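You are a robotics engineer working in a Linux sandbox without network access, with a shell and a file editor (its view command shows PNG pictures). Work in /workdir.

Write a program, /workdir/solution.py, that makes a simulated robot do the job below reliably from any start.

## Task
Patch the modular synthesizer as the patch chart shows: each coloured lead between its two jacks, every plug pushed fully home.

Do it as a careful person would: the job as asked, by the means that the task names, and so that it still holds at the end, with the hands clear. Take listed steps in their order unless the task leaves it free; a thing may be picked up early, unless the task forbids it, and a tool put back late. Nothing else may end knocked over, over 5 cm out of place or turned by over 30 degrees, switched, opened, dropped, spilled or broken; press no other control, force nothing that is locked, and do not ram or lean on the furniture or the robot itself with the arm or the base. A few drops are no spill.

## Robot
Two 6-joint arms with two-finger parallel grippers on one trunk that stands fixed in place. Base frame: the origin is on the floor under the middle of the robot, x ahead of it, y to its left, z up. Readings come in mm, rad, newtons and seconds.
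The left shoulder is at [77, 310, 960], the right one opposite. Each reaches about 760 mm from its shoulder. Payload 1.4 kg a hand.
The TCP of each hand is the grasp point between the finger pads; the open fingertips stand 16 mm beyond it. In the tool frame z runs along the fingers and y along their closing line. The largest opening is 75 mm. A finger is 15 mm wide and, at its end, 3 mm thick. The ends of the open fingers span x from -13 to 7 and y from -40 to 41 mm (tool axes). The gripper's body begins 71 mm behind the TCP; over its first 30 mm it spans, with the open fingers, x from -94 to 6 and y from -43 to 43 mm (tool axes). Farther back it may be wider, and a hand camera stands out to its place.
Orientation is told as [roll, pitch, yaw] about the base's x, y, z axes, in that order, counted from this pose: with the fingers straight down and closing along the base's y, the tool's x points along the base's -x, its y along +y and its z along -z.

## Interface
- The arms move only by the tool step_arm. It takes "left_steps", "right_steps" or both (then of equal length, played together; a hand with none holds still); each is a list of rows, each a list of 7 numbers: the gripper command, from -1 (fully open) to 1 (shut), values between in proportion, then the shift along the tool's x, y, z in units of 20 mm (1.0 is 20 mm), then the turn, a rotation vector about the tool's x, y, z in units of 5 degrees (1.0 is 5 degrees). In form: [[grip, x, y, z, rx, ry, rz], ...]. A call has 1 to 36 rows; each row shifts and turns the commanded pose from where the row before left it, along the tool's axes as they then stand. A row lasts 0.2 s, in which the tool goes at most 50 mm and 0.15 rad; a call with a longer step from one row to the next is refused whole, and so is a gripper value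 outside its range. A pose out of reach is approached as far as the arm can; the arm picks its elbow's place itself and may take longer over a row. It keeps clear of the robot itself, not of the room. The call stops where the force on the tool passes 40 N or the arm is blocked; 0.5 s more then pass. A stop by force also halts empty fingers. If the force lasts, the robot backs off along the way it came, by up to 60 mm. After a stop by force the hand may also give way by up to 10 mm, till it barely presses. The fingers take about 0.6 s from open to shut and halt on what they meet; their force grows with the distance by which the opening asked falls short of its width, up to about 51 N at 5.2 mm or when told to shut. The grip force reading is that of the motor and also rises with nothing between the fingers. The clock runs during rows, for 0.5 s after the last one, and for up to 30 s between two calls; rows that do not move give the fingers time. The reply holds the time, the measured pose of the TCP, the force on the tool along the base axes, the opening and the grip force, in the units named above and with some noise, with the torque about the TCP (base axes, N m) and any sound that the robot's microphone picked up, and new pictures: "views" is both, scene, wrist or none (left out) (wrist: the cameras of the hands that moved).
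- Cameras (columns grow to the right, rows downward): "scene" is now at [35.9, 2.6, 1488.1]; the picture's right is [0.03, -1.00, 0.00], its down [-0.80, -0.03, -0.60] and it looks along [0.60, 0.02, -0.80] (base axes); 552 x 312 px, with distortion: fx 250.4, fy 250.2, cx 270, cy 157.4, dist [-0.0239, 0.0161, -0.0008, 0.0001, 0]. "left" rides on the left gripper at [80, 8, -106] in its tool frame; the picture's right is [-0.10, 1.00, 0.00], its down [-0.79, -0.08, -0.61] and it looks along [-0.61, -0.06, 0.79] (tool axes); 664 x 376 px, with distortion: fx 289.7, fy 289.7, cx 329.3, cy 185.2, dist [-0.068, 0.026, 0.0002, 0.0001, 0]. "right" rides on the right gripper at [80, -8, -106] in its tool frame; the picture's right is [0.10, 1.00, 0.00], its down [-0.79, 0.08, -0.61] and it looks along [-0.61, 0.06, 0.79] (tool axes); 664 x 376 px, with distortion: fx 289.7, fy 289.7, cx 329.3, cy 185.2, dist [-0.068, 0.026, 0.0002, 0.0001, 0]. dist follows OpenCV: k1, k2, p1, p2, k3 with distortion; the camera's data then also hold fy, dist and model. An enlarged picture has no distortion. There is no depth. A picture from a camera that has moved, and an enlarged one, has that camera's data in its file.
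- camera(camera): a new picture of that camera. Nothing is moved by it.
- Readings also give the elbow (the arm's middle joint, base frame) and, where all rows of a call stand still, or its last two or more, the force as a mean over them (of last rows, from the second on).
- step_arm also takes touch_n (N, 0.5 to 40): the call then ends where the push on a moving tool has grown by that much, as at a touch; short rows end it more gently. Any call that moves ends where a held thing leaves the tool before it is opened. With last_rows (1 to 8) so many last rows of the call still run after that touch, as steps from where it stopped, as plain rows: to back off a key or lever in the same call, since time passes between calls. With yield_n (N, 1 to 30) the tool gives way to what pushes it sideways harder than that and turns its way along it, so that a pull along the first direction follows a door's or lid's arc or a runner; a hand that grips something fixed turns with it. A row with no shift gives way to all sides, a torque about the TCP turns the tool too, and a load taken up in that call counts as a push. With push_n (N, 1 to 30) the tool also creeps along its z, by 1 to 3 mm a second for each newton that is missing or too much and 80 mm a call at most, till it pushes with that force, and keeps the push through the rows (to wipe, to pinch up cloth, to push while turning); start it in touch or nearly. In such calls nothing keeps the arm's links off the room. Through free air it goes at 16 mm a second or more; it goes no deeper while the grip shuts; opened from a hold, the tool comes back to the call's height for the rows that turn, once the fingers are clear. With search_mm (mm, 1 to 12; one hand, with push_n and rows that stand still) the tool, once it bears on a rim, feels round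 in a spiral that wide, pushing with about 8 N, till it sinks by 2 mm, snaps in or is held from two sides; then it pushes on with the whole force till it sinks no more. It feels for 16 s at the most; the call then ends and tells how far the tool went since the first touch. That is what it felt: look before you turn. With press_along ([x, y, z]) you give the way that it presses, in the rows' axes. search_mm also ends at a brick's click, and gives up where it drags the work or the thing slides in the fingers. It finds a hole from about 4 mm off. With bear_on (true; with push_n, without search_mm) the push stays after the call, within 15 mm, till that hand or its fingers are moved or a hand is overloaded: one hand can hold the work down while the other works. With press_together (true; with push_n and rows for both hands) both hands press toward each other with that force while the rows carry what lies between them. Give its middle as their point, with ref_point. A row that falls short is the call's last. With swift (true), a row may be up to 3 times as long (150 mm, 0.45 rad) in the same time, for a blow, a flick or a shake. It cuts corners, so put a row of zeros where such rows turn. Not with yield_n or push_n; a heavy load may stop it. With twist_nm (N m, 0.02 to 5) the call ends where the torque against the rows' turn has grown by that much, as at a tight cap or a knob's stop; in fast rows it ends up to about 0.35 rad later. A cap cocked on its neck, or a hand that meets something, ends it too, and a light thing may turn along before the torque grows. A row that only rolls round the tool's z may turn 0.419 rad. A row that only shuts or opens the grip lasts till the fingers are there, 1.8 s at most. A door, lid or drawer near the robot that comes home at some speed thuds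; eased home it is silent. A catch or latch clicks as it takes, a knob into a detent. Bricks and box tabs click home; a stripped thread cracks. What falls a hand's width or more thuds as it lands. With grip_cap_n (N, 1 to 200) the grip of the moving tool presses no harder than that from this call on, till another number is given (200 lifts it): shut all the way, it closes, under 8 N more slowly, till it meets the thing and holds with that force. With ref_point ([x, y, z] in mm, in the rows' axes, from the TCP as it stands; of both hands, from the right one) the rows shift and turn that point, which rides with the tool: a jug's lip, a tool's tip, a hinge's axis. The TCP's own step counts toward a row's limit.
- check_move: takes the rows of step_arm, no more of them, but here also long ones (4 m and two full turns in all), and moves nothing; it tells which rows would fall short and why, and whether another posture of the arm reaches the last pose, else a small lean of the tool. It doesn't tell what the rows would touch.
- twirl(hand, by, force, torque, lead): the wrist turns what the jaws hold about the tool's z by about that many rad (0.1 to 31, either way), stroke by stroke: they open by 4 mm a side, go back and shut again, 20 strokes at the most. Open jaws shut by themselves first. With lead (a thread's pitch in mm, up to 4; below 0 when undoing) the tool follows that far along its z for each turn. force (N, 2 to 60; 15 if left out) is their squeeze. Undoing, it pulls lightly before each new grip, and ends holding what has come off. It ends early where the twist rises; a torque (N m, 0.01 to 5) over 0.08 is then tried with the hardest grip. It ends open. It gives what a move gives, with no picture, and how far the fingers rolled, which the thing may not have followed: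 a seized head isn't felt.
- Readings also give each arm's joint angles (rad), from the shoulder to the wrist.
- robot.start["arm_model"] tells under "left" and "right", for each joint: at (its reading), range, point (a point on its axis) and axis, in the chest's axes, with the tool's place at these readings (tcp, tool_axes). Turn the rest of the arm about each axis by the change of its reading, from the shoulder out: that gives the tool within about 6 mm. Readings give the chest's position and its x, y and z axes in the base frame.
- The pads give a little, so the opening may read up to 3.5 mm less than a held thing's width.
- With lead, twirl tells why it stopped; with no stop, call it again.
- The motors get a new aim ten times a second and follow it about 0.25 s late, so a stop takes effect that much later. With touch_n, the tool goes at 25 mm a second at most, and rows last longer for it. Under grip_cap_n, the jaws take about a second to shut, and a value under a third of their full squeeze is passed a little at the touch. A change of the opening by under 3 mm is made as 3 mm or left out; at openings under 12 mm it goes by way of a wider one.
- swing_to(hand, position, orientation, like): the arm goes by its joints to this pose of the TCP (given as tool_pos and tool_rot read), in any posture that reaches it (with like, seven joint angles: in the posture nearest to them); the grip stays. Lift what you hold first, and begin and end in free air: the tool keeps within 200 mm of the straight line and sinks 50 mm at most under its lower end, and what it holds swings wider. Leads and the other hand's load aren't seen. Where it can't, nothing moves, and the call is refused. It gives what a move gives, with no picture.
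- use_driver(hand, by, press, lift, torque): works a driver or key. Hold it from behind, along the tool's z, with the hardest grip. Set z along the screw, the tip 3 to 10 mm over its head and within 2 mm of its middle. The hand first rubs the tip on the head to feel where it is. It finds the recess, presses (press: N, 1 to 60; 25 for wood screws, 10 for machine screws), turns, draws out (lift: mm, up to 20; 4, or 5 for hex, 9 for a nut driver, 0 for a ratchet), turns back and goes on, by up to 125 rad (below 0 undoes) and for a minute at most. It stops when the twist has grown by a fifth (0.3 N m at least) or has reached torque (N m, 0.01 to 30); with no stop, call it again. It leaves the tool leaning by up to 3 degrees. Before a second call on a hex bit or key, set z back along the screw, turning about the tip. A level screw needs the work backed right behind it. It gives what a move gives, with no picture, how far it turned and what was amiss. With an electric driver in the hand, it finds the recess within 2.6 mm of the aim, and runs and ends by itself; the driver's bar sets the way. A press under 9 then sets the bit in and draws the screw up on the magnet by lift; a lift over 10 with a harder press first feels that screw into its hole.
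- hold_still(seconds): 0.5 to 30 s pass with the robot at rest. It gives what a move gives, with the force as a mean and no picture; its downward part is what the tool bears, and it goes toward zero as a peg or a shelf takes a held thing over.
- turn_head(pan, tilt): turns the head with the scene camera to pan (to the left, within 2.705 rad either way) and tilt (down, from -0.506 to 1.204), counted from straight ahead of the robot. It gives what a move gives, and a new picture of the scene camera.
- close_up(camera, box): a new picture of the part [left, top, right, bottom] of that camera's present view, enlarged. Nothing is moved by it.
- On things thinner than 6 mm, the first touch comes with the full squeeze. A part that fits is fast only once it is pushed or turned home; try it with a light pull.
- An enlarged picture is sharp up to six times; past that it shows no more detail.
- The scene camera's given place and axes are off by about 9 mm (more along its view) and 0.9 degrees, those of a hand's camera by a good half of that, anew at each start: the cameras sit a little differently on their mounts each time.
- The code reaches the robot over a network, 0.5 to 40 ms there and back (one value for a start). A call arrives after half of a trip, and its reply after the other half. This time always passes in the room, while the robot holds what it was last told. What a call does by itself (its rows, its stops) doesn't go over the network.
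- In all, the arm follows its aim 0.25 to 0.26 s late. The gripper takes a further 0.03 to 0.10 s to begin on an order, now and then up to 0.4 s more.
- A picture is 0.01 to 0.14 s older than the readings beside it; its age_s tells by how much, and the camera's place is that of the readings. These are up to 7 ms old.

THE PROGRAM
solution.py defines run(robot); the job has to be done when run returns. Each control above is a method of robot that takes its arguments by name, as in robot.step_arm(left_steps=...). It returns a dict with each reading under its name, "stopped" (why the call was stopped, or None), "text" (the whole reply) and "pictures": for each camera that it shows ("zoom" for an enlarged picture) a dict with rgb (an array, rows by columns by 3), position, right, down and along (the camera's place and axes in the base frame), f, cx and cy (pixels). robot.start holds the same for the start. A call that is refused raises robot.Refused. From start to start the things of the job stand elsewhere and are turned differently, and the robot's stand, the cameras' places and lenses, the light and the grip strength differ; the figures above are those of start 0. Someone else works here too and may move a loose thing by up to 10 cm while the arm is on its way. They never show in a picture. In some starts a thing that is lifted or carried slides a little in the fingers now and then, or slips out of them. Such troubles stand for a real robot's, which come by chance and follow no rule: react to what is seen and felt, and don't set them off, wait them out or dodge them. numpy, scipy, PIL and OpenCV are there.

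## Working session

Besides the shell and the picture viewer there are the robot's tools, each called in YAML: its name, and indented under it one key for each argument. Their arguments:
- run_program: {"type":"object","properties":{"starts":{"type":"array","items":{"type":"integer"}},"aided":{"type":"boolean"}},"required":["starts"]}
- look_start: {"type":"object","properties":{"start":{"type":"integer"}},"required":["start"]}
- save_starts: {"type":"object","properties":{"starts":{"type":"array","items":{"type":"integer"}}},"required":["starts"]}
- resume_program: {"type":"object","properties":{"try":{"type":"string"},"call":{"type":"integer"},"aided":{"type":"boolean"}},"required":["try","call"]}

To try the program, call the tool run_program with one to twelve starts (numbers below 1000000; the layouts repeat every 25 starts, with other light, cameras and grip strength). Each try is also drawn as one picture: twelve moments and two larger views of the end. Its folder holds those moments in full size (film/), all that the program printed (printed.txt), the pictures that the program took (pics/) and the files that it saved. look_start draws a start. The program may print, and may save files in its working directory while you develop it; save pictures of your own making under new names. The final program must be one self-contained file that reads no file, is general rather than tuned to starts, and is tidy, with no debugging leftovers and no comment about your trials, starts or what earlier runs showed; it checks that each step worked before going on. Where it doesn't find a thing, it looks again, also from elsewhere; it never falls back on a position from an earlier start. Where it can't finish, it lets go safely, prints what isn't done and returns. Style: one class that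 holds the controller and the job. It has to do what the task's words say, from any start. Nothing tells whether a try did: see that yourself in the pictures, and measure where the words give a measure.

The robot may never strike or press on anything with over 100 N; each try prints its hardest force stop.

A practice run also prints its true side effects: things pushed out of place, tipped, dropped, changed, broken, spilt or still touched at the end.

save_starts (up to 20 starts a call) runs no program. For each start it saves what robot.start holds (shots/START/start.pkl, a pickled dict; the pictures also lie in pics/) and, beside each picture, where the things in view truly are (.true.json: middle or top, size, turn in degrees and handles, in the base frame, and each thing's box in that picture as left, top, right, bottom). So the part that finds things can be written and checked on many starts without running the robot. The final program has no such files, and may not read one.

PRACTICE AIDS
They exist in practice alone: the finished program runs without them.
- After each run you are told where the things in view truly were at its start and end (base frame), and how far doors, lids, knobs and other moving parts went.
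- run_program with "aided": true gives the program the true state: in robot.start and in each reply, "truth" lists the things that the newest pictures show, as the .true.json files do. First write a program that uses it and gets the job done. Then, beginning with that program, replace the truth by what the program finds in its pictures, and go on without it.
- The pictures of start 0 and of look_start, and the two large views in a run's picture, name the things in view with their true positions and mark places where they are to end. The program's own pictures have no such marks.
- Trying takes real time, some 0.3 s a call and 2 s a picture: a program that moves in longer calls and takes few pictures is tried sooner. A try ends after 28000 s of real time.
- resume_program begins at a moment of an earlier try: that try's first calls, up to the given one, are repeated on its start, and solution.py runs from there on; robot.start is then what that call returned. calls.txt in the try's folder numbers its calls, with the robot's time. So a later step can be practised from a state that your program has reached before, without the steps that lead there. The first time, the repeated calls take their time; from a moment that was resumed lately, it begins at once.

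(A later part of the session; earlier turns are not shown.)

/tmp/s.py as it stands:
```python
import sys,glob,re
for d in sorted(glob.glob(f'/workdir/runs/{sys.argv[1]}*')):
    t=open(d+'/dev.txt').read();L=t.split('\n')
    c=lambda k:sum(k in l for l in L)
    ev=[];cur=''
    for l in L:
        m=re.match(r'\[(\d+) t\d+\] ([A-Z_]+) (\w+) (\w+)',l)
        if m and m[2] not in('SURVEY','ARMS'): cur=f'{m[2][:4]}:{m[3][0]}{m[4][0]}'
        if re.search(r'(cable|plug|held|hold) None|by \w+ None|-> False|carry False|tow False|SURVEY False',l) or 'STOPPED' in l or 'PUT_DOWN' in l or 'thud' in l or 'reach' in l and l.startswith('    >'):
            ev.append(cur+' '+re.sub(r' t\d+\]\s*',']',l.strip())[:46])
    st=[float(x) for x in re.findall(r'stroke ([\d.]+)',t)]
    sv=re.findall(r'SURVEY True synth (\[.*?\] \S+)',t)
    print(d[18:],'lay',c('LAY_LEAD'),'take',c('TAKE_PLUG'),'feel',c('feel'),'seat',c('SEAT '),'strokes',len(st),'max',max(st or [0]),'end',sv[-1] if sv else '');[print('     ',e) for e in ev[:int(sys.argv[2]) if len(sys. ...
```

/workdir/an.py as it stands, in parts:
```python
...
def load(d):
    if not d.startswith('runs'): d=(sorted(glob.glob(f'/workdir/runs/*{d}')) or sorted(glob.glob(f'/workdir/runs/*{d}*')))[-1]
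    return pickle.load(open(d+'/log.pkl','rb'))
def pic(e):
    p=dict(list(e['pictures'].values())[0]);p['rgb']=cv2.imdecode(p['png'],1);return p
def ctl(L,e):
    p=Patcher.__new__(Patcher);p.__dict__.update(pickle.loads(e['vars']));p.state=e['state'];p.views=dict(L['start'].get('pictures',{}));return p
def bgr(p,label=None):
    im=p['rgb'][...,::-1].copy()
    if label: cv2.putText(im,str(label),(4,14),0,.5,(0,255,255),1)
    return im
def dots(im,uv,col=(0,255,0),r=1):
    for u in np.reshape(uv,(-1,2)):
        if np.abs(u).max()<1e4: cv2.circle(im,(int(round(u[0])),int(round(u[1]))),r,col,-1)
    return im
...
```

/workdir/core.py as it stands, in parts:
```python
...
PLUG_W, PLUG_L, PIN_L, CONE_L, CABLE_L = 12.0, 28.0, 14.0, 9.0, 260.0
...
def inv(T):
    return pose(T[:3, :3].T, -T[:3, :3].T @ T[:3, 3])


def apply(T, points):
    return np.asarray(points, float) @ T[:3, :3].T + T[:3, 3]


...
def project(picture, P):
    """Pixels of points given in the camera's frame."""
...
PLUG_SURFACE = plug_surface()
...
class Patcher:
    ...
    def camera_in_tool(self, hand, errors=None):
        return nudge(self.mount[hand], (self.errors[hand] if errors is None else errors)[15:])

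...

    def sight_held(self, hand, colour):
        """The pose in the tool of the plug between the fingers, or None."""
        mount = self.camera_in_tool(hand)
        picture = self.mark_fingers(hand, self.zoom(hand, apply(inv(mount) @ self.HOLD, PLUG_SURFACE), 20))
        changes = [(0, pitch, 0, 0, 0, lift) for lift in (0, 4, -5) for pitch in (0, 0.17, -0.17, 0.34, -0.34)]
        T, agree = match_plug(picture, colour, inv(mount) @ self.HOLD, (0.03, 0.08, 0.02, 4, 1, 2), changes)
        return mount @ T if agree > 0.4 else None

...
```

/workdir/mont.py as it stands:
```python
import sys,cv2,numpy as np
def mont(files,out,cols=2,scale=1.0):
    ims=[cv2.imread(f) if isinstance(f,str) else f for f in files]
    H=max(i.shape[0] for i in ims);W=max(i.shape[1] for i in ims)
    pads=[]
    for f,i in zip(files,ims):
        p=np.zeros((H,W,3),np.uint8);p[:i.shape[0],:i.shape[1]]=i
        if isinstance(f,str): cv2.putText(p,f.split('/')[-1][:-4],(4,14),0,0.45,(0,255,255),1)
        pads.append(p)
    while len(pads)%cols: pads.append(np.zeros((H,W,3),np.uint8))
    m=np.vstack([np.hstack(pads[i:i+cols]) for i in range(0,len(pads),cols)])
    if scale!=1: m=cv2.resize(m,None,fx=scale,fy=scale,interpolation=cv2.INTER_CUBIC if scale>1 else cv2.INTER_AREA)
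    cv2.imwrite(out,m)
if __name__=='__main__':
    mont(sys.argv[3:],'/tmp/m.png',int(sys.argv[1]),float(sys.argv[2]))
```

run_program:
  starts: [320,321,314,306,307,304,310,312,316,319,313,301]

```text
start 320: the program ran to its end; ended at 472 s after 342 calls; force stops 0; side effects: none; picture: runs/039_start320/film.png
truly, at the start (base frame, mm): red patch lead middle [625.0, -25.0, 752.0]; patch plug middle [710.0, -3.0, 755.0], turned -90.0 degrees; patch plug middle [710.0, -47.0, 755.0], turned -90.0 degrees; yellow patch lead middle [625.0, 65.0, 752.0]; patch plug middle [710.0, 87.0, 755.0], turned -90.0 degrees; patch plug middle [710.0, 43.0, 755.0], turned -90.0 degrees; green patch lead middle [625.0, -205.0, 752.0]; patch plug middle [710.0, -183.0, 755.0], turned -90.0 degrees; patch plug middle [710.0, -227.0, 755.0], turned -90.0 degrees; blue patch lead middle [625.0, -115.0, 752.0]; patch plug middle [710.0, -93.0, 755.0], turned -90.0 degrees; patch plug middle [710.0, -137.0, 755.0], turned -90.0 degrees; modular synthesizer middle [492.0, -70.0, 791.0], turned -90.0 degrees; synthesizer work board middle [535.0, -70.0, 744.0], turned -90.0 degrees
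truly, at the end (base frame, mm): red patch lead middle [380.0, -4.0, 780.0]; patch plug middle [438.0, -86.0, 783.0], turned -91.0 degrees; patch plug middle [439.0, 78.0, 783.0], turned -89.0 degrees; yellow patch lead middle [354.0, 29.0, 781.0]; patch plug middle [439.0, 13.0, 783.0], turned 90.0 degrees; patch plug middle [439.0, 46.0, 783.0], turned 90.0 degrees; green patch lead middle [367.0, -102.0, 771.0]; patch plug middle [439.0, -53.0, 783.0], turned 90.0 degrees; patch plug middle [438.0, -152.0, 783.0], turned 89.0 degrees; blue patch lead middle [360.0, -153.0, 777.0]; patch plug middle [438.0, -119.0, 783.0], turned 91.0 degrees; patch plug middle [438.0, -185.0, 783.0], turned 89.0 degrees; modular synthesizer middle [493.0, -70.0, 791.0], turned -90.0 degrees
seated {0, 1, 2, 4, 5, 6, 7, 8} []

start 321: the program ran to its end; ended at 472 s after 339 calls; force stops 1, the hardest at 40 N; side effects: none; picture: runs/039_start321/film.png
truly, at the start (base frame, mm): red patch lead middle [625.0, -75.0, 752.0]; patch plug middle [710.0, -53.0, 755.0], turned -90.0 degrees; patch plug middle [710.0, -97.0, 755.0], turned -90.0 degrees; yellow patch lead middle [625.0, 15.0, 752.0]; patch plug middle [710.0, 37.0, 755.0], turned -90.0 degrees; patch plug middle [710.0, -7.0, 755.0], turned -90.0 degrees; green patch lead middle [625.0, -255.0, 752.0]; patch plug middle [710.0, -233.0, 755.0], turned -90.0 degrees; patch plug middle [710.0, -277.0, 755.0], turned -90.0 degrees; blue patch lead middle [625.0, -165.0, 752.0]; patch plug middle [710.0, -143.0, 755.0], turned -90.0 degrees; patch plug middle [710.0, -187.0, 755.0], turned -90.0 degrees; modular synthesizer middle [492.0, -120.0, 791.0], turned -90.0 degrees; synthesizer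 work board middle [535.0, -120.0, 744.0], turned -90.0 degrees
truly, at the end (base frame, mm): red patch lead middle [380.0, -55.0, 780.0]; patch plug middle [439.0, -136.0, 783.0], turned -91.0 degrees; patch plug middle [439.0, 28.0, 783.0], turned -89.0 degrees; yellow patch lead middle [353.0, -21.0, 780.0]; patch plug middle [439.0, -37.0, 783.0], turned 90.0 degrees; patch plug middle [439.0, -4.0, 783.0], turned 90.0 degrees; green patch lead middle [367.0, -152.0, 771.0]; patch plug middle [439.0, -103.0, 783.0], turned 91.0 degrees; patch plug middle [438.0, -202.0, 783.0], turned 89.0 degrees; blue patch lead middle [360.0, -203.0, 778.0]; patch plug middle [438.0, -169.0, 783.0], turned 91.0 degrees; patch plug middle [438.0, -235.0, 783.0], turned 89.0 degrees; modular synthesizer middle [493.0, -120.0, 791.0], turned -90.0 degrees
seated {0, 1, 2, 4, 5, 6, 7, 8} []

start 314: the program ran to its end; ended at 488 s after 358 calls; force stops 0; side effects: none; picture: runs/039_start314/film.png
truly, at the start (base frame, mm): red patch lead middle [625.0, 25.0, 752.0]; patch plug middle [710.0, 47.0, 755.0], turned -90.0 degrees; patch plug middle [710.0, 3.0, 755.0], turned -90.0 degrees; yellow patch lead middle [625.0, 115.0, 752.0]; patch plug middle [710.0, 137.0, 755.0], turned -90.0 degrees; patch plug middle [710.0, 93.0, 755.0], turned -90.0 degrees; green patch lead middle [625.0, -155.0, 752.0]; patch plug middle [710.0, -133.0, 755.0], turned -90.0 degrees; patch plug middle [710.0, -177.0, 755.0], turned -90.0 degrees; blue patch lead middle [625.0, -65.0, 752.0]; patch plug middle [710.0, -43.0, 755.0], turned -90.0 degrees; patch plug middle [710.0, -87.0, 755.0], turned -90.0 degrees
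truly, at the end (base frame, mm): red patch lead middle [373.0, 46.0, 786.0]; patch plug middle [439.0, 128.0, 783.0], turned 91.0 degrees; patch plug middle [439.0, -36.0, 783.0], turned 90.0 degrees; yellow patch lead middle [354.0, 75.0, 775.0]; patch plug middle [438.0, 62.0, 783.0], turned 90.0 degrees; patch plug middle [438.0, 96.0, 783.0], turned 90.0 degrees; green patch lead middle [366.0, -52.0, 775.0]; patch plug middle [439.0, -4.0, 783.0], turned 91.0 degrees; patch plug middle [438.0, -102.0, 783.0], turned 89.0 degrees; blue patch lead middle [361.0, -103.0, 778.0]; patch plug middle [439.0, -70.0, 783.0], turned 90.0 degrees; patch plug middle [438.0, -135.0, 783.0], turned 89.0 degrees
seated {0, 1, 2, 4, 5, 6, 7, 8} []

start 306: the program ran to its end; ended at 510 s after 376 calls; force stops 0; side effects: none; picture: runs/039_start306/film.png
truly, at the start (base frame, mm): red patch lead middle [625.0, 125.0, 752.0]; patch plug middle [710.0, 103.0, 755.0], turned -90.0 degrees; yellow patch lead middle [625.0, 215.0, 752.0]; green patch lead middle [625.0, -55.0, 752.0]; patch plug middle [710.0, -33.0, 755.0], turned -90.0 degrees; patch plug middle [710.0, -77.0, 755.0], turned -90.0 degrees; blue patch lead middle [625.0, 35.0, 752.0]; patch plug middle [710.0, 57.0, 755.0], turned -90.0 degrees; patch plug middle [710.0, 13.0, 755.0], turned -90.0 degrees; modular synthesizer middle [492.0, 80.0, 791.0], turned -90.0 degrees; synthesizer work board middle [535.0, 80.0, 744.0], turned -90.0 degrees
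truly, at the end (base frame, mm): red patch lead middle [380.0, 152.0, 780.0]; patch plug middle [450.0, 231.0, 783.0], turned 89.0 degrees; patch plug middle [444.0, 67.0, 783.0], turned 87.0 degrees; yellow patch lead middle [374.0, 159.0, 774.0]; patch plug middle [448.0, 198.0, 783.0], turned 89.0 degrees; patch plug middle [447.0, 165.0, 783.0], turned 88.0 degrees; green patch lead middle [369.0, 54.0, 780.0]; patch plug middle [445.0, 99.0, 783.0], turned 89.0 degrees; patch plug middle [440.0, 1.0, 783.0], turned 87.0 degrees; blue patch lead middle [364.0, 5.0, 773.0]; patch plug middle [440.0, -32.0, 783.0], turned -93.0 degrees; patch plug middle [443.0, 33.0, 783.0], turned -92.0 degrees; modular synthesizer middle [499.0, 81.0, 791.0], turned -92.0 degrees
seated {0, 1, 2, 4, 5, 6, 7, 8} []

start 307: the program ran to its end; ended at 469 s after 343 calls; force stops 0; side effects: none; picture: runs/039_start307/film.png
truly, at the start (base frame, mm): red patch lead middle [625.0, -75.0, 752.0]; patch plug middle [710.0, -53.0, 755.0], turned -90.0 degrees; patch plug middle [710.0, -97.0, 755.0], turned -90.0 degrees; yellow patch lead middle [625.0, 15.0, 752.0]; patch plug middle [710.0, 37.0, 755.0], turned -90.0 degrees; patch plug middle [710.0, -7.0, 755.0], turned -90.0 degrees; green patch lead middle [625.0, -255.0, 752.0]; patch plug middle [710.0, -233.0, 755.0], turned -90.0 degrees; patch plug middle [710.0, -277.0, 755.0], turned -90.0 degrees; blue patch lead middle [625.0, -165.0, 752.0]; patch plug middle [710.0, -143.0, 755.0], turned -90.0 degrees; patch plug middle [710.0, -187.0, 755.0], turned -90.0 degrees; modular synthesizer middle [492.0, -120.0, 791.0], turned -90.0 degrees; synthesizer work board middle [535.0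, -120.0, 744.0], turned -90.0 degrees
truly, at the end (base frame, mm): red patch lead middle [367.0, -55.0, 777.0]; patch plug middle [439.0, -136.0, 783.0], turned 83.0 degrees; patch plug middle [440.0, 28.0, 783.0], turned 95.0 degrees; yellow patch lead middle [354.0, -21.0, 781.0]; patch plug middle [439.0, -37.0, 783.0], turned 90.0 degrees; patch plug middle [440.0, -4.0, 783.0], turned 90.0 degrees; green patch lead middle [367.0, -152.0, 772.0]; patch plug middle [439.0, -103.0, 783.0], turned 91.0 degrees; patch plug middle [439.0, -202.0, 783.0], turned 89.0 degrees; blue patch lead middle [361.0, -203.0, 778.0]; patch plug middle [439.0, -170.0, 783.0], turned 91.0 degrees; patch plug middle [439.0, -235.0, 783.0], turned 89.0 degrees; modular synthesizer middle [494.0, -120.0, 791.0], turned -90.0 degrees
seated {0, 1, 2, 4, 5, 6, 7, 8} []

start 304: the program ran to its end; ended at 475 s after 346 calls; force stops 1, the hardest at 40 N; side effects: none; picture: runs/039_start304/film.png
truly, at the start (base frame, mm): red patch lead middle [625.0, -25.0, 752.0]; patch plug middle [710.0, -3.0, 755.0], turned -90.0 degrees; patch plug middle [710.0, -47.0, 755.0], turned -90.0 degrees; yellow patch lead middle [625.0, 65.0, 752.0]; patch plug middle [710.0, 87.0, 755.0], turned -90.0 degrees; patch plug middle [710.0, 43.0, 755.0], turned -90.0 degrees; green patch lead middle [625.0, -205.0, 752.0]; patch plug middle [710.0, -183.0, 755.0], turned -90.0 degrees; patch plug middle [710.0, -227.0, 755.0], turned -90.0 degrees; blue patch lead middle [625.0, -115.0, 752.0]; patch plug middle [710.0, -93.0, 755.0], turned -90.0 degrees; patch plug middle [710.0, -137.0, 755.0], turned -90.0 degrees; modular synthesizer middle [492.0, -70.0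, 791.0], turned -90.0 degrees; synthesizer work board middle [535.0, -70.0, 744.0], turned -90.0 degrees
truly, at the end (base frame, mm): red patch lead middle [364.0, -4.0, 780.0]; patch plug middle [438.0, -87.0, 783.0], turned 89.0 degrees; patch plug middle [439.0, 78.0, 783.0], turned 91.0 degrees; yellow patch lead middle [353.0, 28.0, 781.0]; patch plug middle [439.0, 12.0, 783.0], turned 90.0 degrees; patch plug middle [439.0, 45.0, 783.0], turned 90.0 degrees; green patch lead middle [366.0, -103.0, 775.0]; patch plug middle [439.0, -54.0, 783.0], turned 91.0 degrees; patch plug middle [439.0, -153.0, 783.0], turned 89.0 degrees; blue patch lead middle [360.0, -154.0, 778.0]; patch plug middle [438.0, -120.0, 783.0], turned 91.0 degrees; patch plug middle [439.0, -186.0, 783.0], turned 89.0 degrees; modular synthesizer middle [493.0, -70.0, 791.0], turned -90.0 degrees
seated {0, 1, 2, 4, 5, 6, 7, 8} []

start 310: the program ran to its end; ended at 463 s after 354 calls; force stops 1, the hardest at 40 N; side effects: none; picture: runs/039_start310/film.png
truly, at the start (base frame, mm): red patch lead middle [625.0, 75.0, 752.0]; patch plug middle [710.0, 97.0, 755.0], turned -90.0 degrees; patch plug middle [710.0, 53.0, 755.0], turned -90.0 degrees; yellow patch lead middle [625.0, 165.0, 752.0]; patch plug middle [710.0, 187.0, 755.0], turned -90.0 degrees; patch plug middle [710.0, 143.0, 755.0], turned -90.0 degrees; green patch lead middle [625.0, -105.0, 752.0]; patch plug middle [710.0, -83.0, 755.0], turned -90.0 degrees; patch plug middle [710.0, -127.0, 755.0], turned -90.0 degrees; blue patch lead middle [625.0, -15.0, 752.0]; patch plug middle [710.0, 7.0, 755.0], turned -90.0 degrees; patch plug middle [710.0, -37.0, 755.0], turned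 -90.0 degrees; modular synthesizer middle [492.0, 30.0, 791.0], turned -90.0 degrees; synthesizer work board middle [535.0, 30.0, 744.0], turned -90.0 degrees
truly, at the end (base frame, mm): red patch lead middle [372.0, 96.0, 787.0]; patch plug middle [438.0, 178.0, 783.0], turned 91.0 degrees; patch plug middle [439.0, 14.0, 783.0], turned 90.0 degrees; yellow patch lead middle [354.0, 125.0, 775.0]; patch plug middle [439.0, 113.0, 783.0], turned 90.0 degrees; patch plug middle [439.0, 146.0, 783.0], turned 90.0 degrees; green patch lead middle [366.0, -2.0, 776.0]; patch plug middle [439.0, 47.0, 783.0], turned 91.0 degrees; patch plug middle [438.0, -52.0, 783.0], turned 89.0 degrees; blue patch lead middle [360.0, -53.0, 779.0]; patch plug middle [438.0, -19.0, 783.0], turned 91.0 degrees; patch plug middle [438.0, -85.0, 783.0], turned 89.0 degrees
seated {0, 1, 2, 4, 5, 6, 7, 8} []

start 312: the program ran to its end; ended at 541 s after 432 calls; force stops 0; side effects: none; picture: runs/039_start312/film.png
truly, at the start (base frame, mm): red patch lead middle [628.0, 23.0, 752.0]; patch plug middle [714.0, 42.0, 755.0], turned -92.0 degrees; patch plug middle [712.0, -2.0, 755.0], turned -92.0 degrees; yellow patch lead middle [630.0, 114.0, 752.0]; patch plug middle [717.0, 132.0, 755.0], turned -92.0 degrees; patch plug middle [715.0, 88.0, 755.0], turned -92.0 degrees; green patch lead middle [622.0, -157.0, 752.0]; patch plug middle [708.0, -138.0, 755.0], turned -92.0 degrees; patch plug middle [707.0, -182.0, 755.0], turned -92.0 degrees; blue patch lead middle [625.0, -67.0, 752.0]; patch plug middle [711.0, -48.0, 755.0], turned -92.0 degrees; patch plug middle [710.0, -92.0, 755.0], turned -92.0 degrees; modular synthesizer middle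 [494.0, -18.0, 791.0], turned -92.0 degrees; synthesizer work board middle [536.0, -19.0, 744.0], turned -92.0 degrees
truly, at the end (base frame, mm): red patch lead middle [377.0, 52.0, 786.0]; patch plug middle [446.0, 132.0, 783.0], turned 89.0 degrees; patch plug middle [441.0, -32.0, 783.0], turned 88.0 degrees; yellow patch lead middle [360.0, 82.0, 775.0]; patch plug middle [443.0, 67.0, 783.0], turned 88.0 degrees; patch plug middle [445.0, 100.0, 783.0], turned 88.0 degrees; green patch lead middle [367.0, -45.0, 775.0]; patch plug middle [442.0, 0.0, 783.0], turned 89.0 degrees; patch plug middle [438.0, -98.0, 783.0], turned 87.0 degrees; blue patch lead middle [360.0, -97.0, 778.0]; patch plug middle [440.0, -66.0, 783.0], turned 89.0 degrees; patch plug middle [437.0, -131.0, 783.0], turned 87.0 degrees
seated {0, 1, 2, 4, 5, 6, 7, 8} []

start 316: the program ran to its end; ended at 466 s after 347 calls; force stops 0; side effects: none; picture: runs/039_start316/film.png
truly, at the start (base frame, mm): red patch lead middle [624.0, 22.0, 752.0]; patch plug middle [709.0, 45.0, 755.0], turned -89.0 degrees; patch plug middle [710.0, 1.0, 755.0], turned -89.0 degrees; yellow patch lead middle [622.0, 112.0, 752.0]; patch plug middle [707.0, 135.0, 755.0], turned -89.0 degrees; patch plug middle [708.0, 91.0, 755.0], turned -89.0 degrees; green patch lead middle [628.0, -159.0, 752.0]; patch plug middle [713.0, -135.0, 755.0], turned -89.0 degrees; patch plug middle [714.0, -179.0, 755.0], turned -89.0 degrees; blue patch lead middle [626.0, -69.0, 752.0]; patch plug middle [711.0, -45.0, 755.0], turned -89.0 degrees; patch plug middle [712.0, -89.0, 755.0], turned -89.0 degrees; modular synthesizer middle [492.0, -26.0, 791.0], turned -89.0 degrees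; synthesizer work board middle [535.0, -25.0, 744.0], turned -89.0 degrees
truly, at the end (base frame, mm): red patch lead middle [370.0, 37.0, 787.0]; patch plug middle [435.0, 121.0, 783.0], turned 92.0 degrees; patch plug middle [438.0, -44.0, 783.0], turned 91.0 degrees; yellow patch lead middle [352.0, 66.0, 775.0]; patch plug middle [437.0, 55.0, 783.0], turned 91.0 degrees; patch plug middle [436.0, 88.0, 783.0], turned 91.0 degrees; green patch lead middle [366.0, -61.0, 776.0]; patch plug middle [438.0, -11.0, 783.0], turned 92.0 degrees; patch plug middle [440.0, -110.0, 783.0], turned 90.0 degrees; blue patch lead middle [361.0, -111.0, 779.0]; patch plug middle [439.0, -77.0, 783.0], turned 92.0 degrees; patch plug middle [440.0, -143.0, 783.0], turned 90.0 degrees
seated {0, 1, 2, 4, 5, 6, 7, 8} []

start 319: the program ran to its end; ended at 497 s after 356 calls; force stops 0; side effects: none; picture: runs/039_start319/film.png
truly, at the start (base frame, mm): red patch lead middle [625.0, -25.0, 752.0]; patch plug middle [710.0, -3.0, 755.0], turned -90.0 degrees; patch plug middle [710.0, -47.0, 755.0], turned -90.0 degrees; yellow patch lead middle [625.0, 65.0, 752.0]; patch plug middle [710.0, 43.0, 755.0], turned -90.0 degrees; green patch lead middle [625.0, -205.0, 752.0]; patch plug middle [710.0, -183.0, 755.0], turned -90.0 degrees; patch plug middle [710.0, -227.0, 755.0], turned -90.0 degrees; blue patch lead middle [625.0, -115.0, 752.0]; patch plug middle [710.0, -93.0, 755.0], turned -90.0 degrees; patch plug middle [710.0, -137.0, 755.0], turned -90.0 degrees; modular synthesizer middle [492.0, -70.0, 791.0], turned -90.0 degrees; synthesizer work board middle [535.0, -70.0, 744.0], turned -90.0 degrees
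truly, at the end (base frame, mm): red patch lead middle [378.0, 0.0, 786.0]; patch plug middle [447.0, 81.0, 783.0], turned 89.0 degrees; patch plug middle [443.0, -84.0, 783.0], turned 88.0 degrees; yellow patch lead middle [362.0, 30.0, 775.0]; patch plug middle [446.0, 15.0, 783.0], turned 88.0 degrees; patch plug middle [447.0, 48.0, 783.0], turned 88.0 degrees; green patch lead middle [369.0, -97.0, 775.0]; patch plug middle [444.0, -51.0, 783.0], turned 89.0 degrees; patch plug middle [441.0, -149.0, 783.0], turned 87.0 degrees; blue patch lead middle [363.0, -148.0, 779.0]; patch plug middle [442.0, -117.0, 783.0], turned 89.0 degrees; patch plug middle [440.0, -182.0, 783.0], turned 88.0 degrees
seated {0, 1, 2, 4, 5, 6, 7, 8} []

start 313: the program ran to its end; ended at 553 s after 401 calls; force stops 0; side effects: none; picture: runs/039_start313/film.png
truly, at the start (base frame, mm): red patch lead middle [625.0, 75.0, 752.0]; patch plug middle [710.0, 97.0, 755.0], turned -90.0 degrees; patch plug middle [710.0, 53.0, 755.0], turned -90.0 degrees; yellow patch lead middle [625.0, 165.0, 752.0]; patch plug middle [710.0, 187.0, 755.0], turned -90.0 degrees; patch plug middle [710.0, 143.0, 755.0], turned -90.0 degrees; green patch lead middle [625.0, -105.0, 752.0]; patch plug middle [710.0, -83.0, 755.0], turned -90.0 degrees; patch plug middle [710.0, -127.0, 755.0], turned -90.0 degrees; blue patch lead middle [625.0, -15.0, 752.0]; patch plug middle [710.0, 7.0, 755.0], turned -90.0 degrees; patch plug middle [710.0, -37.0, 755.0], turned -90.0 degrees; modular synthesizer middle [492.0, 30.0, 791.0], turned -90.0 degrees; synthesizer work board middle [535.0, 30.0, 744.0], turned -90.0 degrees
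truly, at the end (base frame, mm): red patch lead middle [379.0, 89.0, 790.0]; patch plug middle [440.0, 174.0, 783.0], turned 94.0 degrees; patch plug middle [448.0, 10.0, 783.0], turned 91.0 degrees; yellow patch lead middle [362.0, 121.0, 773.0]; patch plug middle [442.0, 142.0, 783.0], turned 93.0 degrees; patch plug middle [443.0, 109.0, 783.0], turned 92.0 degrees; green patch lead middle [375.0, -7.0, 779.0]; patch plug middle [446.0, 43.0, 783.0], turned 93.0 degrees; patch plug middle [449.0, -56.0, 783.0], turned 92.0 degrees; blue patch lead middle [368.0, -62.0, 770.0]; patch plug middle [452.0, -89.0, 783.0], turned 93.0 degrees; patch plug middle [449.0, -23.0, 783.0], turned 93.0 degrees
seated {0, 1, 2, 4, 5, 6, 7, 8} []

start 301: the program ran to its end; ended at 475 s after 357 calls; force stops 0; side effects: none; picture: runs/039_start301/film.png
truly, at the start (base frame, mm): red patch lead middle [629.0, 34.0, 752.0]; patch plug middle [715.0, 53.0, 755.0], turned -92.0 degrees; patch plug middle [714.0, 9.0, 755.0], turned -92.0 degrees; yellow patch lead middle [632.0, 124.0, 752.0]; patch plug middle [719.0, 142.0, 755.0], turned -92.0 degrees; patch plug middle [717.0, 98.0, 755.0], turned -92.0 degrees; green patch lead middle [622.0, -146.0, 752.0]; patch plug middle [709.0, -127.0, 755.0], turned -92.0 degrees; patch plug middle [707.0, -171.0, 755.0], turned -92.0 degrees; blue patch lead middle [626.0, -57.0, 752.0]; patch plug middle [712.0, -37.0, 755.0], turned -92.0 degrees; patch plug middle [711.0, -81.0, 755.0], turned -92.0 degrees; modular synthesizer middle [495.0, -7.0, 791.0], turned -92.0 degrees; synthesizer work board middle [538.0, -8.0, 744.0], turned -92.0 degrees
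truly, at the end (base frame, mm): red patch lead middle [378.0, 64.0, 786.0]; patch plug middle [448.0, 144.0, 783.0], turned 89.0 degrees; patch plug middle [441.0, -21.0, 783.0], turned 88.0 degrees; yellow patch lead middle [361.0, 93.0, 775.0]; patch plug middle [445.0, 78.0, 783.0], turned 88.0 degrees; patch plug middle [446.0, 111.0, 783.0], turned 88.0 degrees; green patch lead middle [368.0, -34.0, 775.0]; patch plug middle [443.0, 12.0, 783.0], turned 89.0 degrees; patch plug middle [439.0, -87.0, 783.0], turned 87.0 degrees; blue patch lead middle [360.0, -84.0, 778.0]; patch plug middle [440.0, -54.0, 783.0], turned 89.0 degrees; patch plug middle [436.0, -119.0, 783.0], turned 87.0 degrees
seated {0, 1, 2, 4, 5, 6, 7, 8} []
```

```bash
cd /workdir; python3 /tmp/s.py 039 10; ls runs/039_start307 runs/039_start307/film
```

```text
start301 lay 5 take 8 feel 8 seat 8 strokes 17 max 26.0 end [1.14 0.22] -0.0
start304 lay 4 take 8 feel 8 seat 8 strokes 19 max 29.0 end [ 0.64 -0.43] 0.1
      SEAT:r7 STOPPED 70 stopped in row 9 (right hand): the 
start306 lay 4 take 8 feel 8 seat 9 strokes 22 max 32.0 end [6.42 2.58] -2.1
start307 lay 4 take 8 feel 8 seat 8 strokes 16 max 23.0 end [1.14 0.28] -0.1
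start310 lay 5 take 8 feel 8 seat 8 strokes 16 max 23.0 end [0.47 0.35] 0.0
      SEAT:r7 STOPPED 142 stopped in row 9 (right hand): the
start312 lay 4 take 9 feel 15 seat 8 strokes 19 max 29.0 end [ 1.88 -0.05] -0.0
      PUT_:gr [156]PUT_DOWN green right [-55.0, -240.0, 9.0,
start313 lay 6 take 10 feel 8 seat 8 strokes 18 max 29.0 end [ 8.15 -2.81] 2.6
      TAKE:br [345]-> False
      TAKE:br [355]-> False
start314 lay 5 take 8 feel 9 seat 8 strokes 18 max 26.0 end [0.56 0.08] -0.2
start316 lay 5 take 8 feel 8 seat 8 strokes 16 max 23.0 end [0.33 0.1 ] -0.0
start319 lay 4 take 8 feel 8 seat 9 strokes 19 max 29.0 end [5.04 2.66] -1.8
start320 lay 4 take 8 feel 8 seat 7 strokes 16 max 26.0 end [0.64 0.47] -0.2
start321 lay 4 take 8 feel 8 seat 8 strokes 16 max 23.0 end [0.49 0.31] -0.1
      SEAT:r4 STOPPED 102 stopped in row 9 (right hand): the
runs/039_start307:
calls.txt
dev.txt
film
film.png
log.pkl
pics
printed.txt
solution.py

runs/039_start307/film:
00_0s.png
01_23s.png
02_48s.png
03_72s.png
04_93s.png
05_125s.png
06_163s.png
07_202s.png
08_252s.png
09_312s.png
10_399s.png
11_469s.png
```

View /workdir/runs/039_start307/film.png

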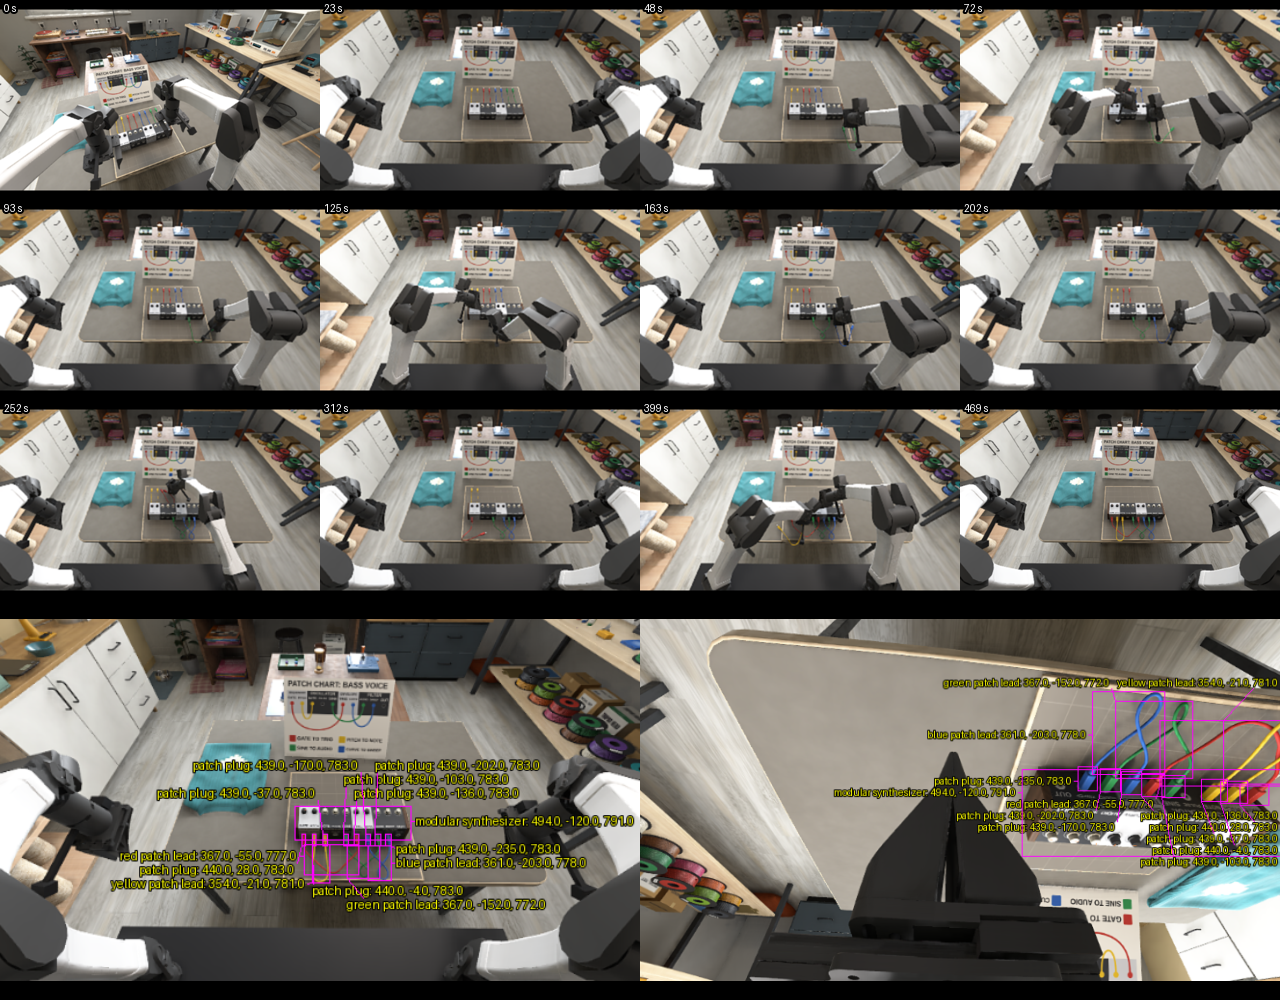

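```bash
cd /workdir && python3 - <<'E'
exec(open('/workdir/an.py').read())
ims=[]
for s in (307,306,313,319):
    L=load(f'039_start{s}')
    e=[e for e in L['log'] if e['tag']=='survey' and 'pictures' in e][-3]
    ims.append(bgr(pic(e),s))
mont(ims,'/tmp/m.png',2,1.3)
E
sed -n '/^\[9[0-9] t.*TAKE_PLUG\|^\[10[0-9] t.*TAKE_PLUG/,/PUT_DOWN/p' runs/039_start312/dev.txt | grep -v "ease\|  > " | cut -c1-150 | tail -50
```

```text
(no output)
```

View /tmp/m.png

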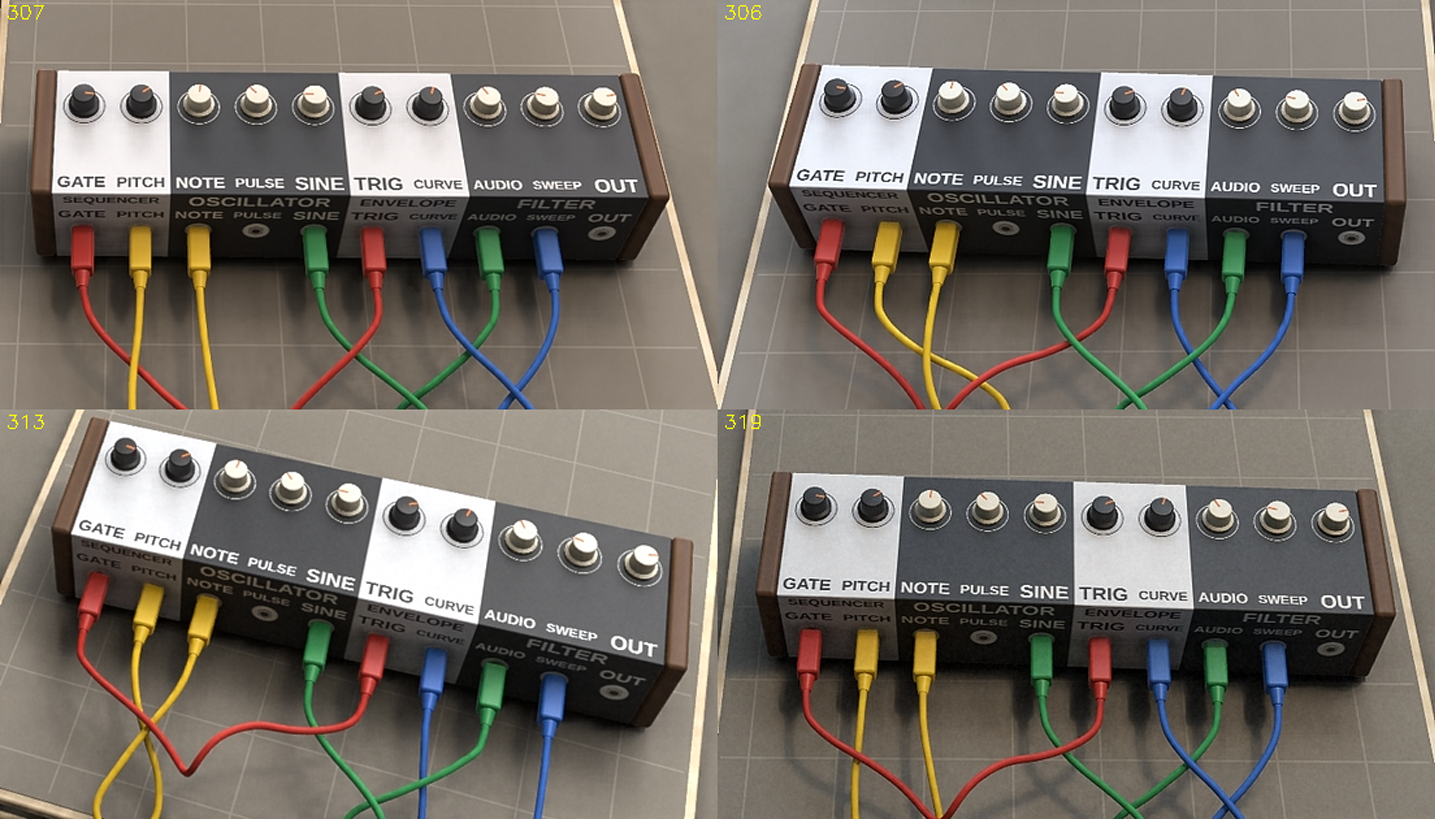

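```bash
cd /workdir && awk '/PUT_DOWN/{print;exit}{a[NR]=$0}END{for(i=NR-75;i<NR;i++)print a[i]}' runs/039_start312/dev.txt | grep -v "ease" | cut -c1-170 | sed 's/ t[0-9]*\]/]/' | tail -52; echo; awk '/^\[33[5-9] |^\[34[0-9] |^\[35[0-9] |^\[36[0-9] /' runs/039_start313/dev.txt | cut -c1-140
```

```text
[156] PUT_DOWN green right [-55.0, -240.0, 9.0, -54.0, 180.0]
[83]   held foot [21.   1.6  5.9] rot [ 0.1 -7.   1. ]
[84]   synth by right [-0.1  0.4  0.5] [ 0.1  0.  -0. ] pin [-9.7 17.3 38.9] [-35.   17.1  35.6] hd1 pitch-7.3
[86]   synth by right [ 0.8 -1.1 -0. ] [ 0.1  0.  -0.2] pin [-7.1 16.8 32.6] [-32.6  16.6  32.6] hd0 pitch-0.1
[88]   synth by right [ 1.4 -1.1 -0. ] [ 0.1 -0.  -0.2] pin [-3.3 15.5 33.7] [-28.8  15.5  33.7] hd0 pitch0.0
[90]   synth by right [ 0.4  0.  -0. ] [ 0.1 -0.  -0.1] pin [-2.2 16.6 32.7] [-27.7  16.6  32.7] hd0 pitch0.0
[91]    feel r tip[-32.2  10.5  23.3] lag[ 0.  -4.9 -5. ] w11.0
[92]   synth by right [-0.1  1.   0.9] [ 0.2 -0.1  0. ] pin [ 3.6 10.7 25.2] [-21.8  10.8  25.5] hd-0 pitch0.8
[94]   held foot [21.   1.6  5.8] rot [-0.2 -6.6  0.9]
[95]   synth by right [0.6 1.8 1.6] [ 0.2 -0.2 -0.1] pin [-2.8 14.5 28.4] [-28.3  14.5  28.7] hd-0 pitch0.7
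[97]   synth by right [0.1 0.8 0.6] [ 0.2 -0.1 -0.1] pin [-7.1 17.2 33.1] [-32.6  17.2  33.1] hd0 pitch0.2
[99]   synth by right [ 1.3 -1.4 -0. ] [ 0.  -0.1 -0.4] pin [-4.  18.1 35.2] [-29.5  18.1  35.2] hd-0 pitch-0.0
[101]   synth by right [ 1.1 -0.9  0.2] [ 0.1 -0.  -0.3] pin [-2.2 16.4 32.7] [-27.7  16.5  32.5] hd-0 pitch-0.3
[102]    feel r tip[-29.6  12.8  26.8] lag[ 0.9 -3.1 -1.3] w11.0
[103]   synth by right [0.  1.2 0.8] [ 0.2 -0.1  0. ] pin [ 6.  12.5 29.3] [-19.5  12.8  29.3] hd-1 pitch0.0
[105]   held foot [20.9  1.6  5.8] rot [-0.  -6.6  0.9]
[106]   synth by right [0.3 0.7 1.1] [ 0.2 -0.1 -0.1] pin [-2.2 14.5 28.8] [-27.7  14.6  28.9] hd-0 pitch0.1
[108]   synth by right [0.2 0.6 0.8] [ 0.1 -0.  -0.1] pin [-5.7 19.5 35.4] [-31.2  19.6  35.2] hd-0 pitch-0.3
[110]   synth by right [ 1.5 -1.3  0.1] [ 0.1 -0.  -0.3] pin [-3.9 19.1 35.1] [-29.4  19.1  34.9] hd-0 pitch-0.4
[112]   synth by right [ 1.6 -1.1  0.3] [ 0.1 -0.1 -0.3] pin [-3.8 18.7 30.3] [-29.3  18.8  30.2] hd-0 pitch-0.3
[114]   synth by right [ 1.2 -0.7  0.7] [ 0.1 -0.2 -0.3] pin [-5.7 15.8 29.5] [-31.2  15.9  29.6] hd-0 pitch0.3
[116]   synth by right [0.3 1.  1. ] [ 0.1 -0.1 -0.1] pin [-5.4 18.1 35.6] [-30.9  18.2  35.5] hd-0 pitch-0.2
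[117]    feel r tip[-32.1  13.8  24.5] lag[-1.  -3.6 -5.7] w11.0
[118]   synth by right [0.1 1.2 0.5] [ 0.2  0.  -0. ] pin [ 3.3 13.6 26.9] [-22.2  13.8  27.2] hd-0 pitch0.6
[120]   held foot [20.6  1.6  5.9] rot [-0.3 -6.7  0.9]
[121]   synth by right [0.5 0.9 0.8] [ 0.1 -0.2 -0.2] pin [-2.8 17.4 31.9] [-28.3  17.5  32. ] hd-0 pitch0.1
[123]   synth by right [ 1.9 -0.9  0.6] [ 0.2 -0.1 -0.4] pin [-4.4 16.  33.4] [-29.9  16.1  33.4] hd-0 pitch-0.0
[124]    feel r tip[-28.5   9.6  24.1] lag[ 0.4 -3.9 -3.6] w11.0
[125]   synth by right [ 1.  -0.5  0.1] [ 0.   0.1 -0.3] pin [ 5.6 10.8 27.2] [-19.9  11.1  27.4] hd-1 pitch0.4
[127]   held foot [20.9  1.6  5.9] rot [-0.6 -6.9  0.9]
[128]   synth by right [0.2 1.1 1. ] [ 0.1 -0.1 -0.1] pin [ 0.8 11.7 28.3] [-24.7  12.   28.2] hd-1 pitch-0.2
[130]   synth by right [0.2 1.1 0.9] [ 0.2 -0.  -0.1] pin [-9.2 16.5 33.5] [-34.7  16.5  33.5] hd-0 pitch0.2
[132]   synth by right [ 1.  -0.8 -0.4] [-0.1 -0.  -0.2] pin [-4.8 17.4 33.9] [-30.3  17.5  34.1] hd-0 pitch0.4
[133]    feel r tip[-30.2  12.7  23.4] lag[-1.7 -3.6 -5.1] w11.0
[134]   synth by right [0.3 1.1 0. ] [ 0.1  0.1 -0.1] pin [ 4.9 12.5 26.1] [-20.6  12.8  26.5] hd-1 pitch0.8
[136]   held foot [20.9  1.5  5.8] rot [-0.  -6.8  0.9]
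[137]   synth by right [0.3 0.8 0.8] [ 0.1 -0.1 -0.1] pin [ 0.6 14.5 30.2] [-24.9  14.7  30.5] hd-0 pitch0.5
[139]   synth by right [0.9 0.6 1.1] [ 0.1 -0.3 -0.2] pin [-8.8 19.3 31.7] [-34.3  19.4  31.8] hd-0 pitch0.1
[141]   synth by right [ 2.  -1.1  0. ] [ 0.  -0.2 -0.4] pin [-4.3 19.1 35.4] [-29.8  19.1  35.4] hd-0 pitch0.2
[143]   synth by right [ 1.9 -0.6  0.4] [ 0.1 -0.1 -0.3] pin [-1.1 18.3 32.6] [-26.6  18.4  32.5] hd-0 pitch-0.1
[144]    feel r tip[-29.2  16.   24.5] lag[ 0.1 -1.9 -3.2] w11.0
[145]   synth by right [0.2 1.2 0.5] [ 0.1  0.1 -0.2] pin [ 6.  15.6 27.2] [-19.5  15.9  27.2] hd-1 pitch0.1
[147]   held foot [18.8  1.5  5.7] rot [-0.2 -7.2  0.9]
[148]   synth by right [0.7 1.3 0.6] [ 0.1 -0.2 -0.1] pin [-3.6 17.3 29.5] [-29.1  17.4  29.4] hd-0 pitch-0.3
[150]   synth by right [ 1.6 -0.5  0.8] [ 0.2 -0.1 -0.3] pin [-9.  14.7 32.2] [-34.5  14.8  32.3] hd-0 pitch0.4
[152]   synth by right [ 2.2 -1.2 -0.5] [ 0.1 -0.  -0.4] pin [-2.7 15.5 34.4] [-28.2  15.5  34.5] hd0 pitch0.0
[153]    feel r tip[-30.4   9.4  24.8] lag[-3.3 -4.5 -4. ] w11.0
[154]   synth by right [0.8 0.8 1.1] [ 0.1 -0.1 -0.2] pin [ 2.3  9.6 26.4] [-23.2   9.8  26.9] hd-0 pitch1.0
[155]  -> None

[335 t465]    jaws 0 r tip[ -18.2 -117.    28.8] lag[-2.9 -0.8 -1.1] w11.0
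[336 t469]    stroke 23.0 1.7 True r tip[ -13.4 -116.1   28.8] lag[ 2.9  0.8 -0.2] w11.0[3.1, -0.1, 0.1] | l tip[ 25.  -43.8  72.3] lag[ 8.3
[337 t470]    jaws 24 r tip[ -16.3 -117.2   26.9] lag[ 0.2 -0.2 -1.9] w24.0
[337 t470]  -> None
[341 t473] SURVEY True synth [ 6.93 -3.02] 2.5 true None
[341 t473] TAKE_PLUG blue right [-20.0, -68.0, 18.0, 12.0, 180.0]
[343 t478]   plug [-34.2 -70.3   1.2] hd7 pitch1.6 guess off [-1.  -0.2 -1.1]
[344 t480]    ease r tip[-37.8 -72.2  32.5] lag[-0.9 -2.6 17.4] w21.2 miss[ -1.6   1.  -16.9]
[345 t481]    ease r tip[-38.3 -72.8  29.2] lag[ 4.3 -0.  49.7] w21.4 miss[ -1.2   1.5 -29.7]
[345 t481]  -> False
[346 t482]    jaws 24 r tip[-41.3 -71.3  24.4] lag[ 1.5  1.4 45. ] w24.5
[350 t486] SURVEY True synth [ 7.76 -2.91] 2.5 true None
[350 t486] TAKE_PLUG blue right [-19.0, -70.0, 18.0, 6.0, 180.0]
[352 t490]   plug [-36.6 -71.7   4. ] hd7 pitch3.6 guess off [-4.8 -0.1  1.3]
[353 t493]    ease r tip[-38.2 -71.5  30.4] lag[ 0.2  2.4 12.3] w21.4 miss[ -3.6  -1.  -12. ]
[354 t494]    ease r tip[-39.2 -71.6  26.3] lag[ 6.2  5.3 26.6] w21.4 miss[ -2.7  -0.9 -11.9]
[355 t495]    ease r tip[-39.6 -71.3  19.8] lag[10.   7.  43.6] w21.5 miss[ -2.3  -1.2 -17.4]
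[355 t495]  -> False
[356 t496]    jaws 24 r tip[-40.  -70.4  19.4] lag[ 9.6  7.9 43.2] w24.5
[360 t500] SURVEY True synth [ 7.93 -2.86] 2.5 true None
[360 t500] LAY_LEAD blue left [-82.0, -78.0, -3.0, 12.0, 24.0] 32 67.0 0
[362 t505]   cable [376.9  -58.21 741.8 ]
[363 t506]    ease l tip[-81.8 -79.3  11.6] lag[ 2.3 -2.5  4. ] w32.0 miss[-0.6  1.5 -0.2]
[364 t507]    ease l tip[-80.2 -79.    0.1] lag[ 4.  -4.4 10.6] w32.0 miss[-2.2  1.2 -6.6]
[365 t510]    jaws 0 l tip[-80.7 -76.6  -0. ] lag[ 3.5 -2.1 10.5] w3.0
[365 t510]   spot (-105.0, np.float64(-50.0))
[369 t514]    tow True l tip[-104.6  -51.4   51.9] lag[ 0.5 -1.5 -3.1] w3.0
```

```bash
cd /workdir && grep -h "held foot" runs/039_start312/dev.txt | cut -c1-70 | sed -n '1,2p;8,16p'; awk '/^\[7[0-9] |^\[8[0-3] /' runs/039_start312/dev.txt | cut -c1-150;  python3 - <<'E'
exec(open('/workdir/an.py').read())
L=load('039_start312')
ims=[]
hs=[e for e in L['log'] if e['tag']=='sight_held']
for e in [hs[0],hs[1],hs[8]]:
    p=ctl(L,e);P=pic(e);hand=e['kw']['camera'];p.zoom=lambda *a:P
    H=p.sight_held(hand,'green');im=bgr(P)
    C=inv(p.camera_in_tool(hand))@H
    dots(im,project(P,apply(C,PLUG_SURFACE)),(0,0,255));dots(im,project(P,apply(C,[(0,0,0),(PIN_L,0,0)])),(255,0,255),3)
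    im=im[::-1,::-1].copy();cv2.putText(im,str(e['n']),(4,14),0,.5,(0,255,255),1);ims.append(im)
for n in (76,90,92):
    e=[e for e in L['log'] if e['n']>=n and 'pictures' in e][0];P=pic(e);P['rgb']=P['rgb'][::-1,::-1];ims.append(bgr(P,e['n']))
mont(ims,'/tmp/m.png',3,0.9)
E
```

```text
[50 t58]   held foot [13.8  1.3  3. ] rot [-0.2 -1.3  0.8]
[83 t107]   held foot [21.   1.6  5.9] rot [ 0.1 -7.   1. ]
[147 t154]   held foot [18.8  1.5  5.7] rot [-0.2 -7.2  0.9]
[173 t187]   held foot [12.4  1.4  0.9] rot [-0.5  2.7  0.8]
[221 t251]   held foot [16.9 -0.2  3. ] rot [-0.2 -1.6 -0.2]
[255 t297]   held foot [16.9 -0.3  1.7] rot [-0.3  1.9 -0.4]
[303 t364]   held foot [13.9  1.2  3.5] rot [-0.1 -1.8  0.7]
[335 t406]   held foot [16.5  1.7  2.4] rot [-0.9 -0.1  1.7]
[379 t472]   held foot [17.  -0.2  4.1] rot [-0.8 -2.9 -0.1]
[412 t514]   held foot [17.6 -0.2  1.5] rot [-0.4  1.8 -0.2]
[72 t92] SURVEY True synth [ 0.5  -0.61] 0.3 true None
[72 t92] TAKE_PLUG green right [-55.0, -240.0, 9.0, -54.0, 180.0]
[74 t95]   plug [ -65.3 -231.4   -6.1] hd-52 pitch7.2 guess off [-2.1 -2.  -0.6]
[75 t96]    ease r tip[ -68.5 -227.7    8.7] lag[-1.7 -1.3  1.1] w21.1 miss[-0.2  0.7 -0.1]
[76 t97]    ease r tip[ -69.9 -227.8   -7.9] lag[ 1.6 -0.8  2.5] w21.1 miss[1.1 0.8 0.4]
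[77 t98]    jaws 0 r tip[ -70.9 -228.    -8.4] lag[ 0.7 -1.1  2. ] w11.2
[77 t98]  -> True
[78 t102]    carry True
[78 t102] START_PLUG green right 4
[79 t102]   synth by right [-0.1  0.4  0.6] [ 0.1 -0.1 -0. ] pin [-16.3  17.1  35.7] [-41.8  17.   35. ] hd0 pitch-1.7
[81 t107]    ease l tip[21.1 92.4 79.1] lag[0.5 1.1 2.5] w0.0 miss[ 0.9  0.5 -0.5]
[82 t107]    ease l tip[24.8 92.4 71.5] lag[ 2.7 -0.4  6.2] w0.0 miss[-2.6  0.5 -3.8]
[83 t107]   held foot [21.   1.6  5.9] rot [ 0.1 -7.   1. ]
```

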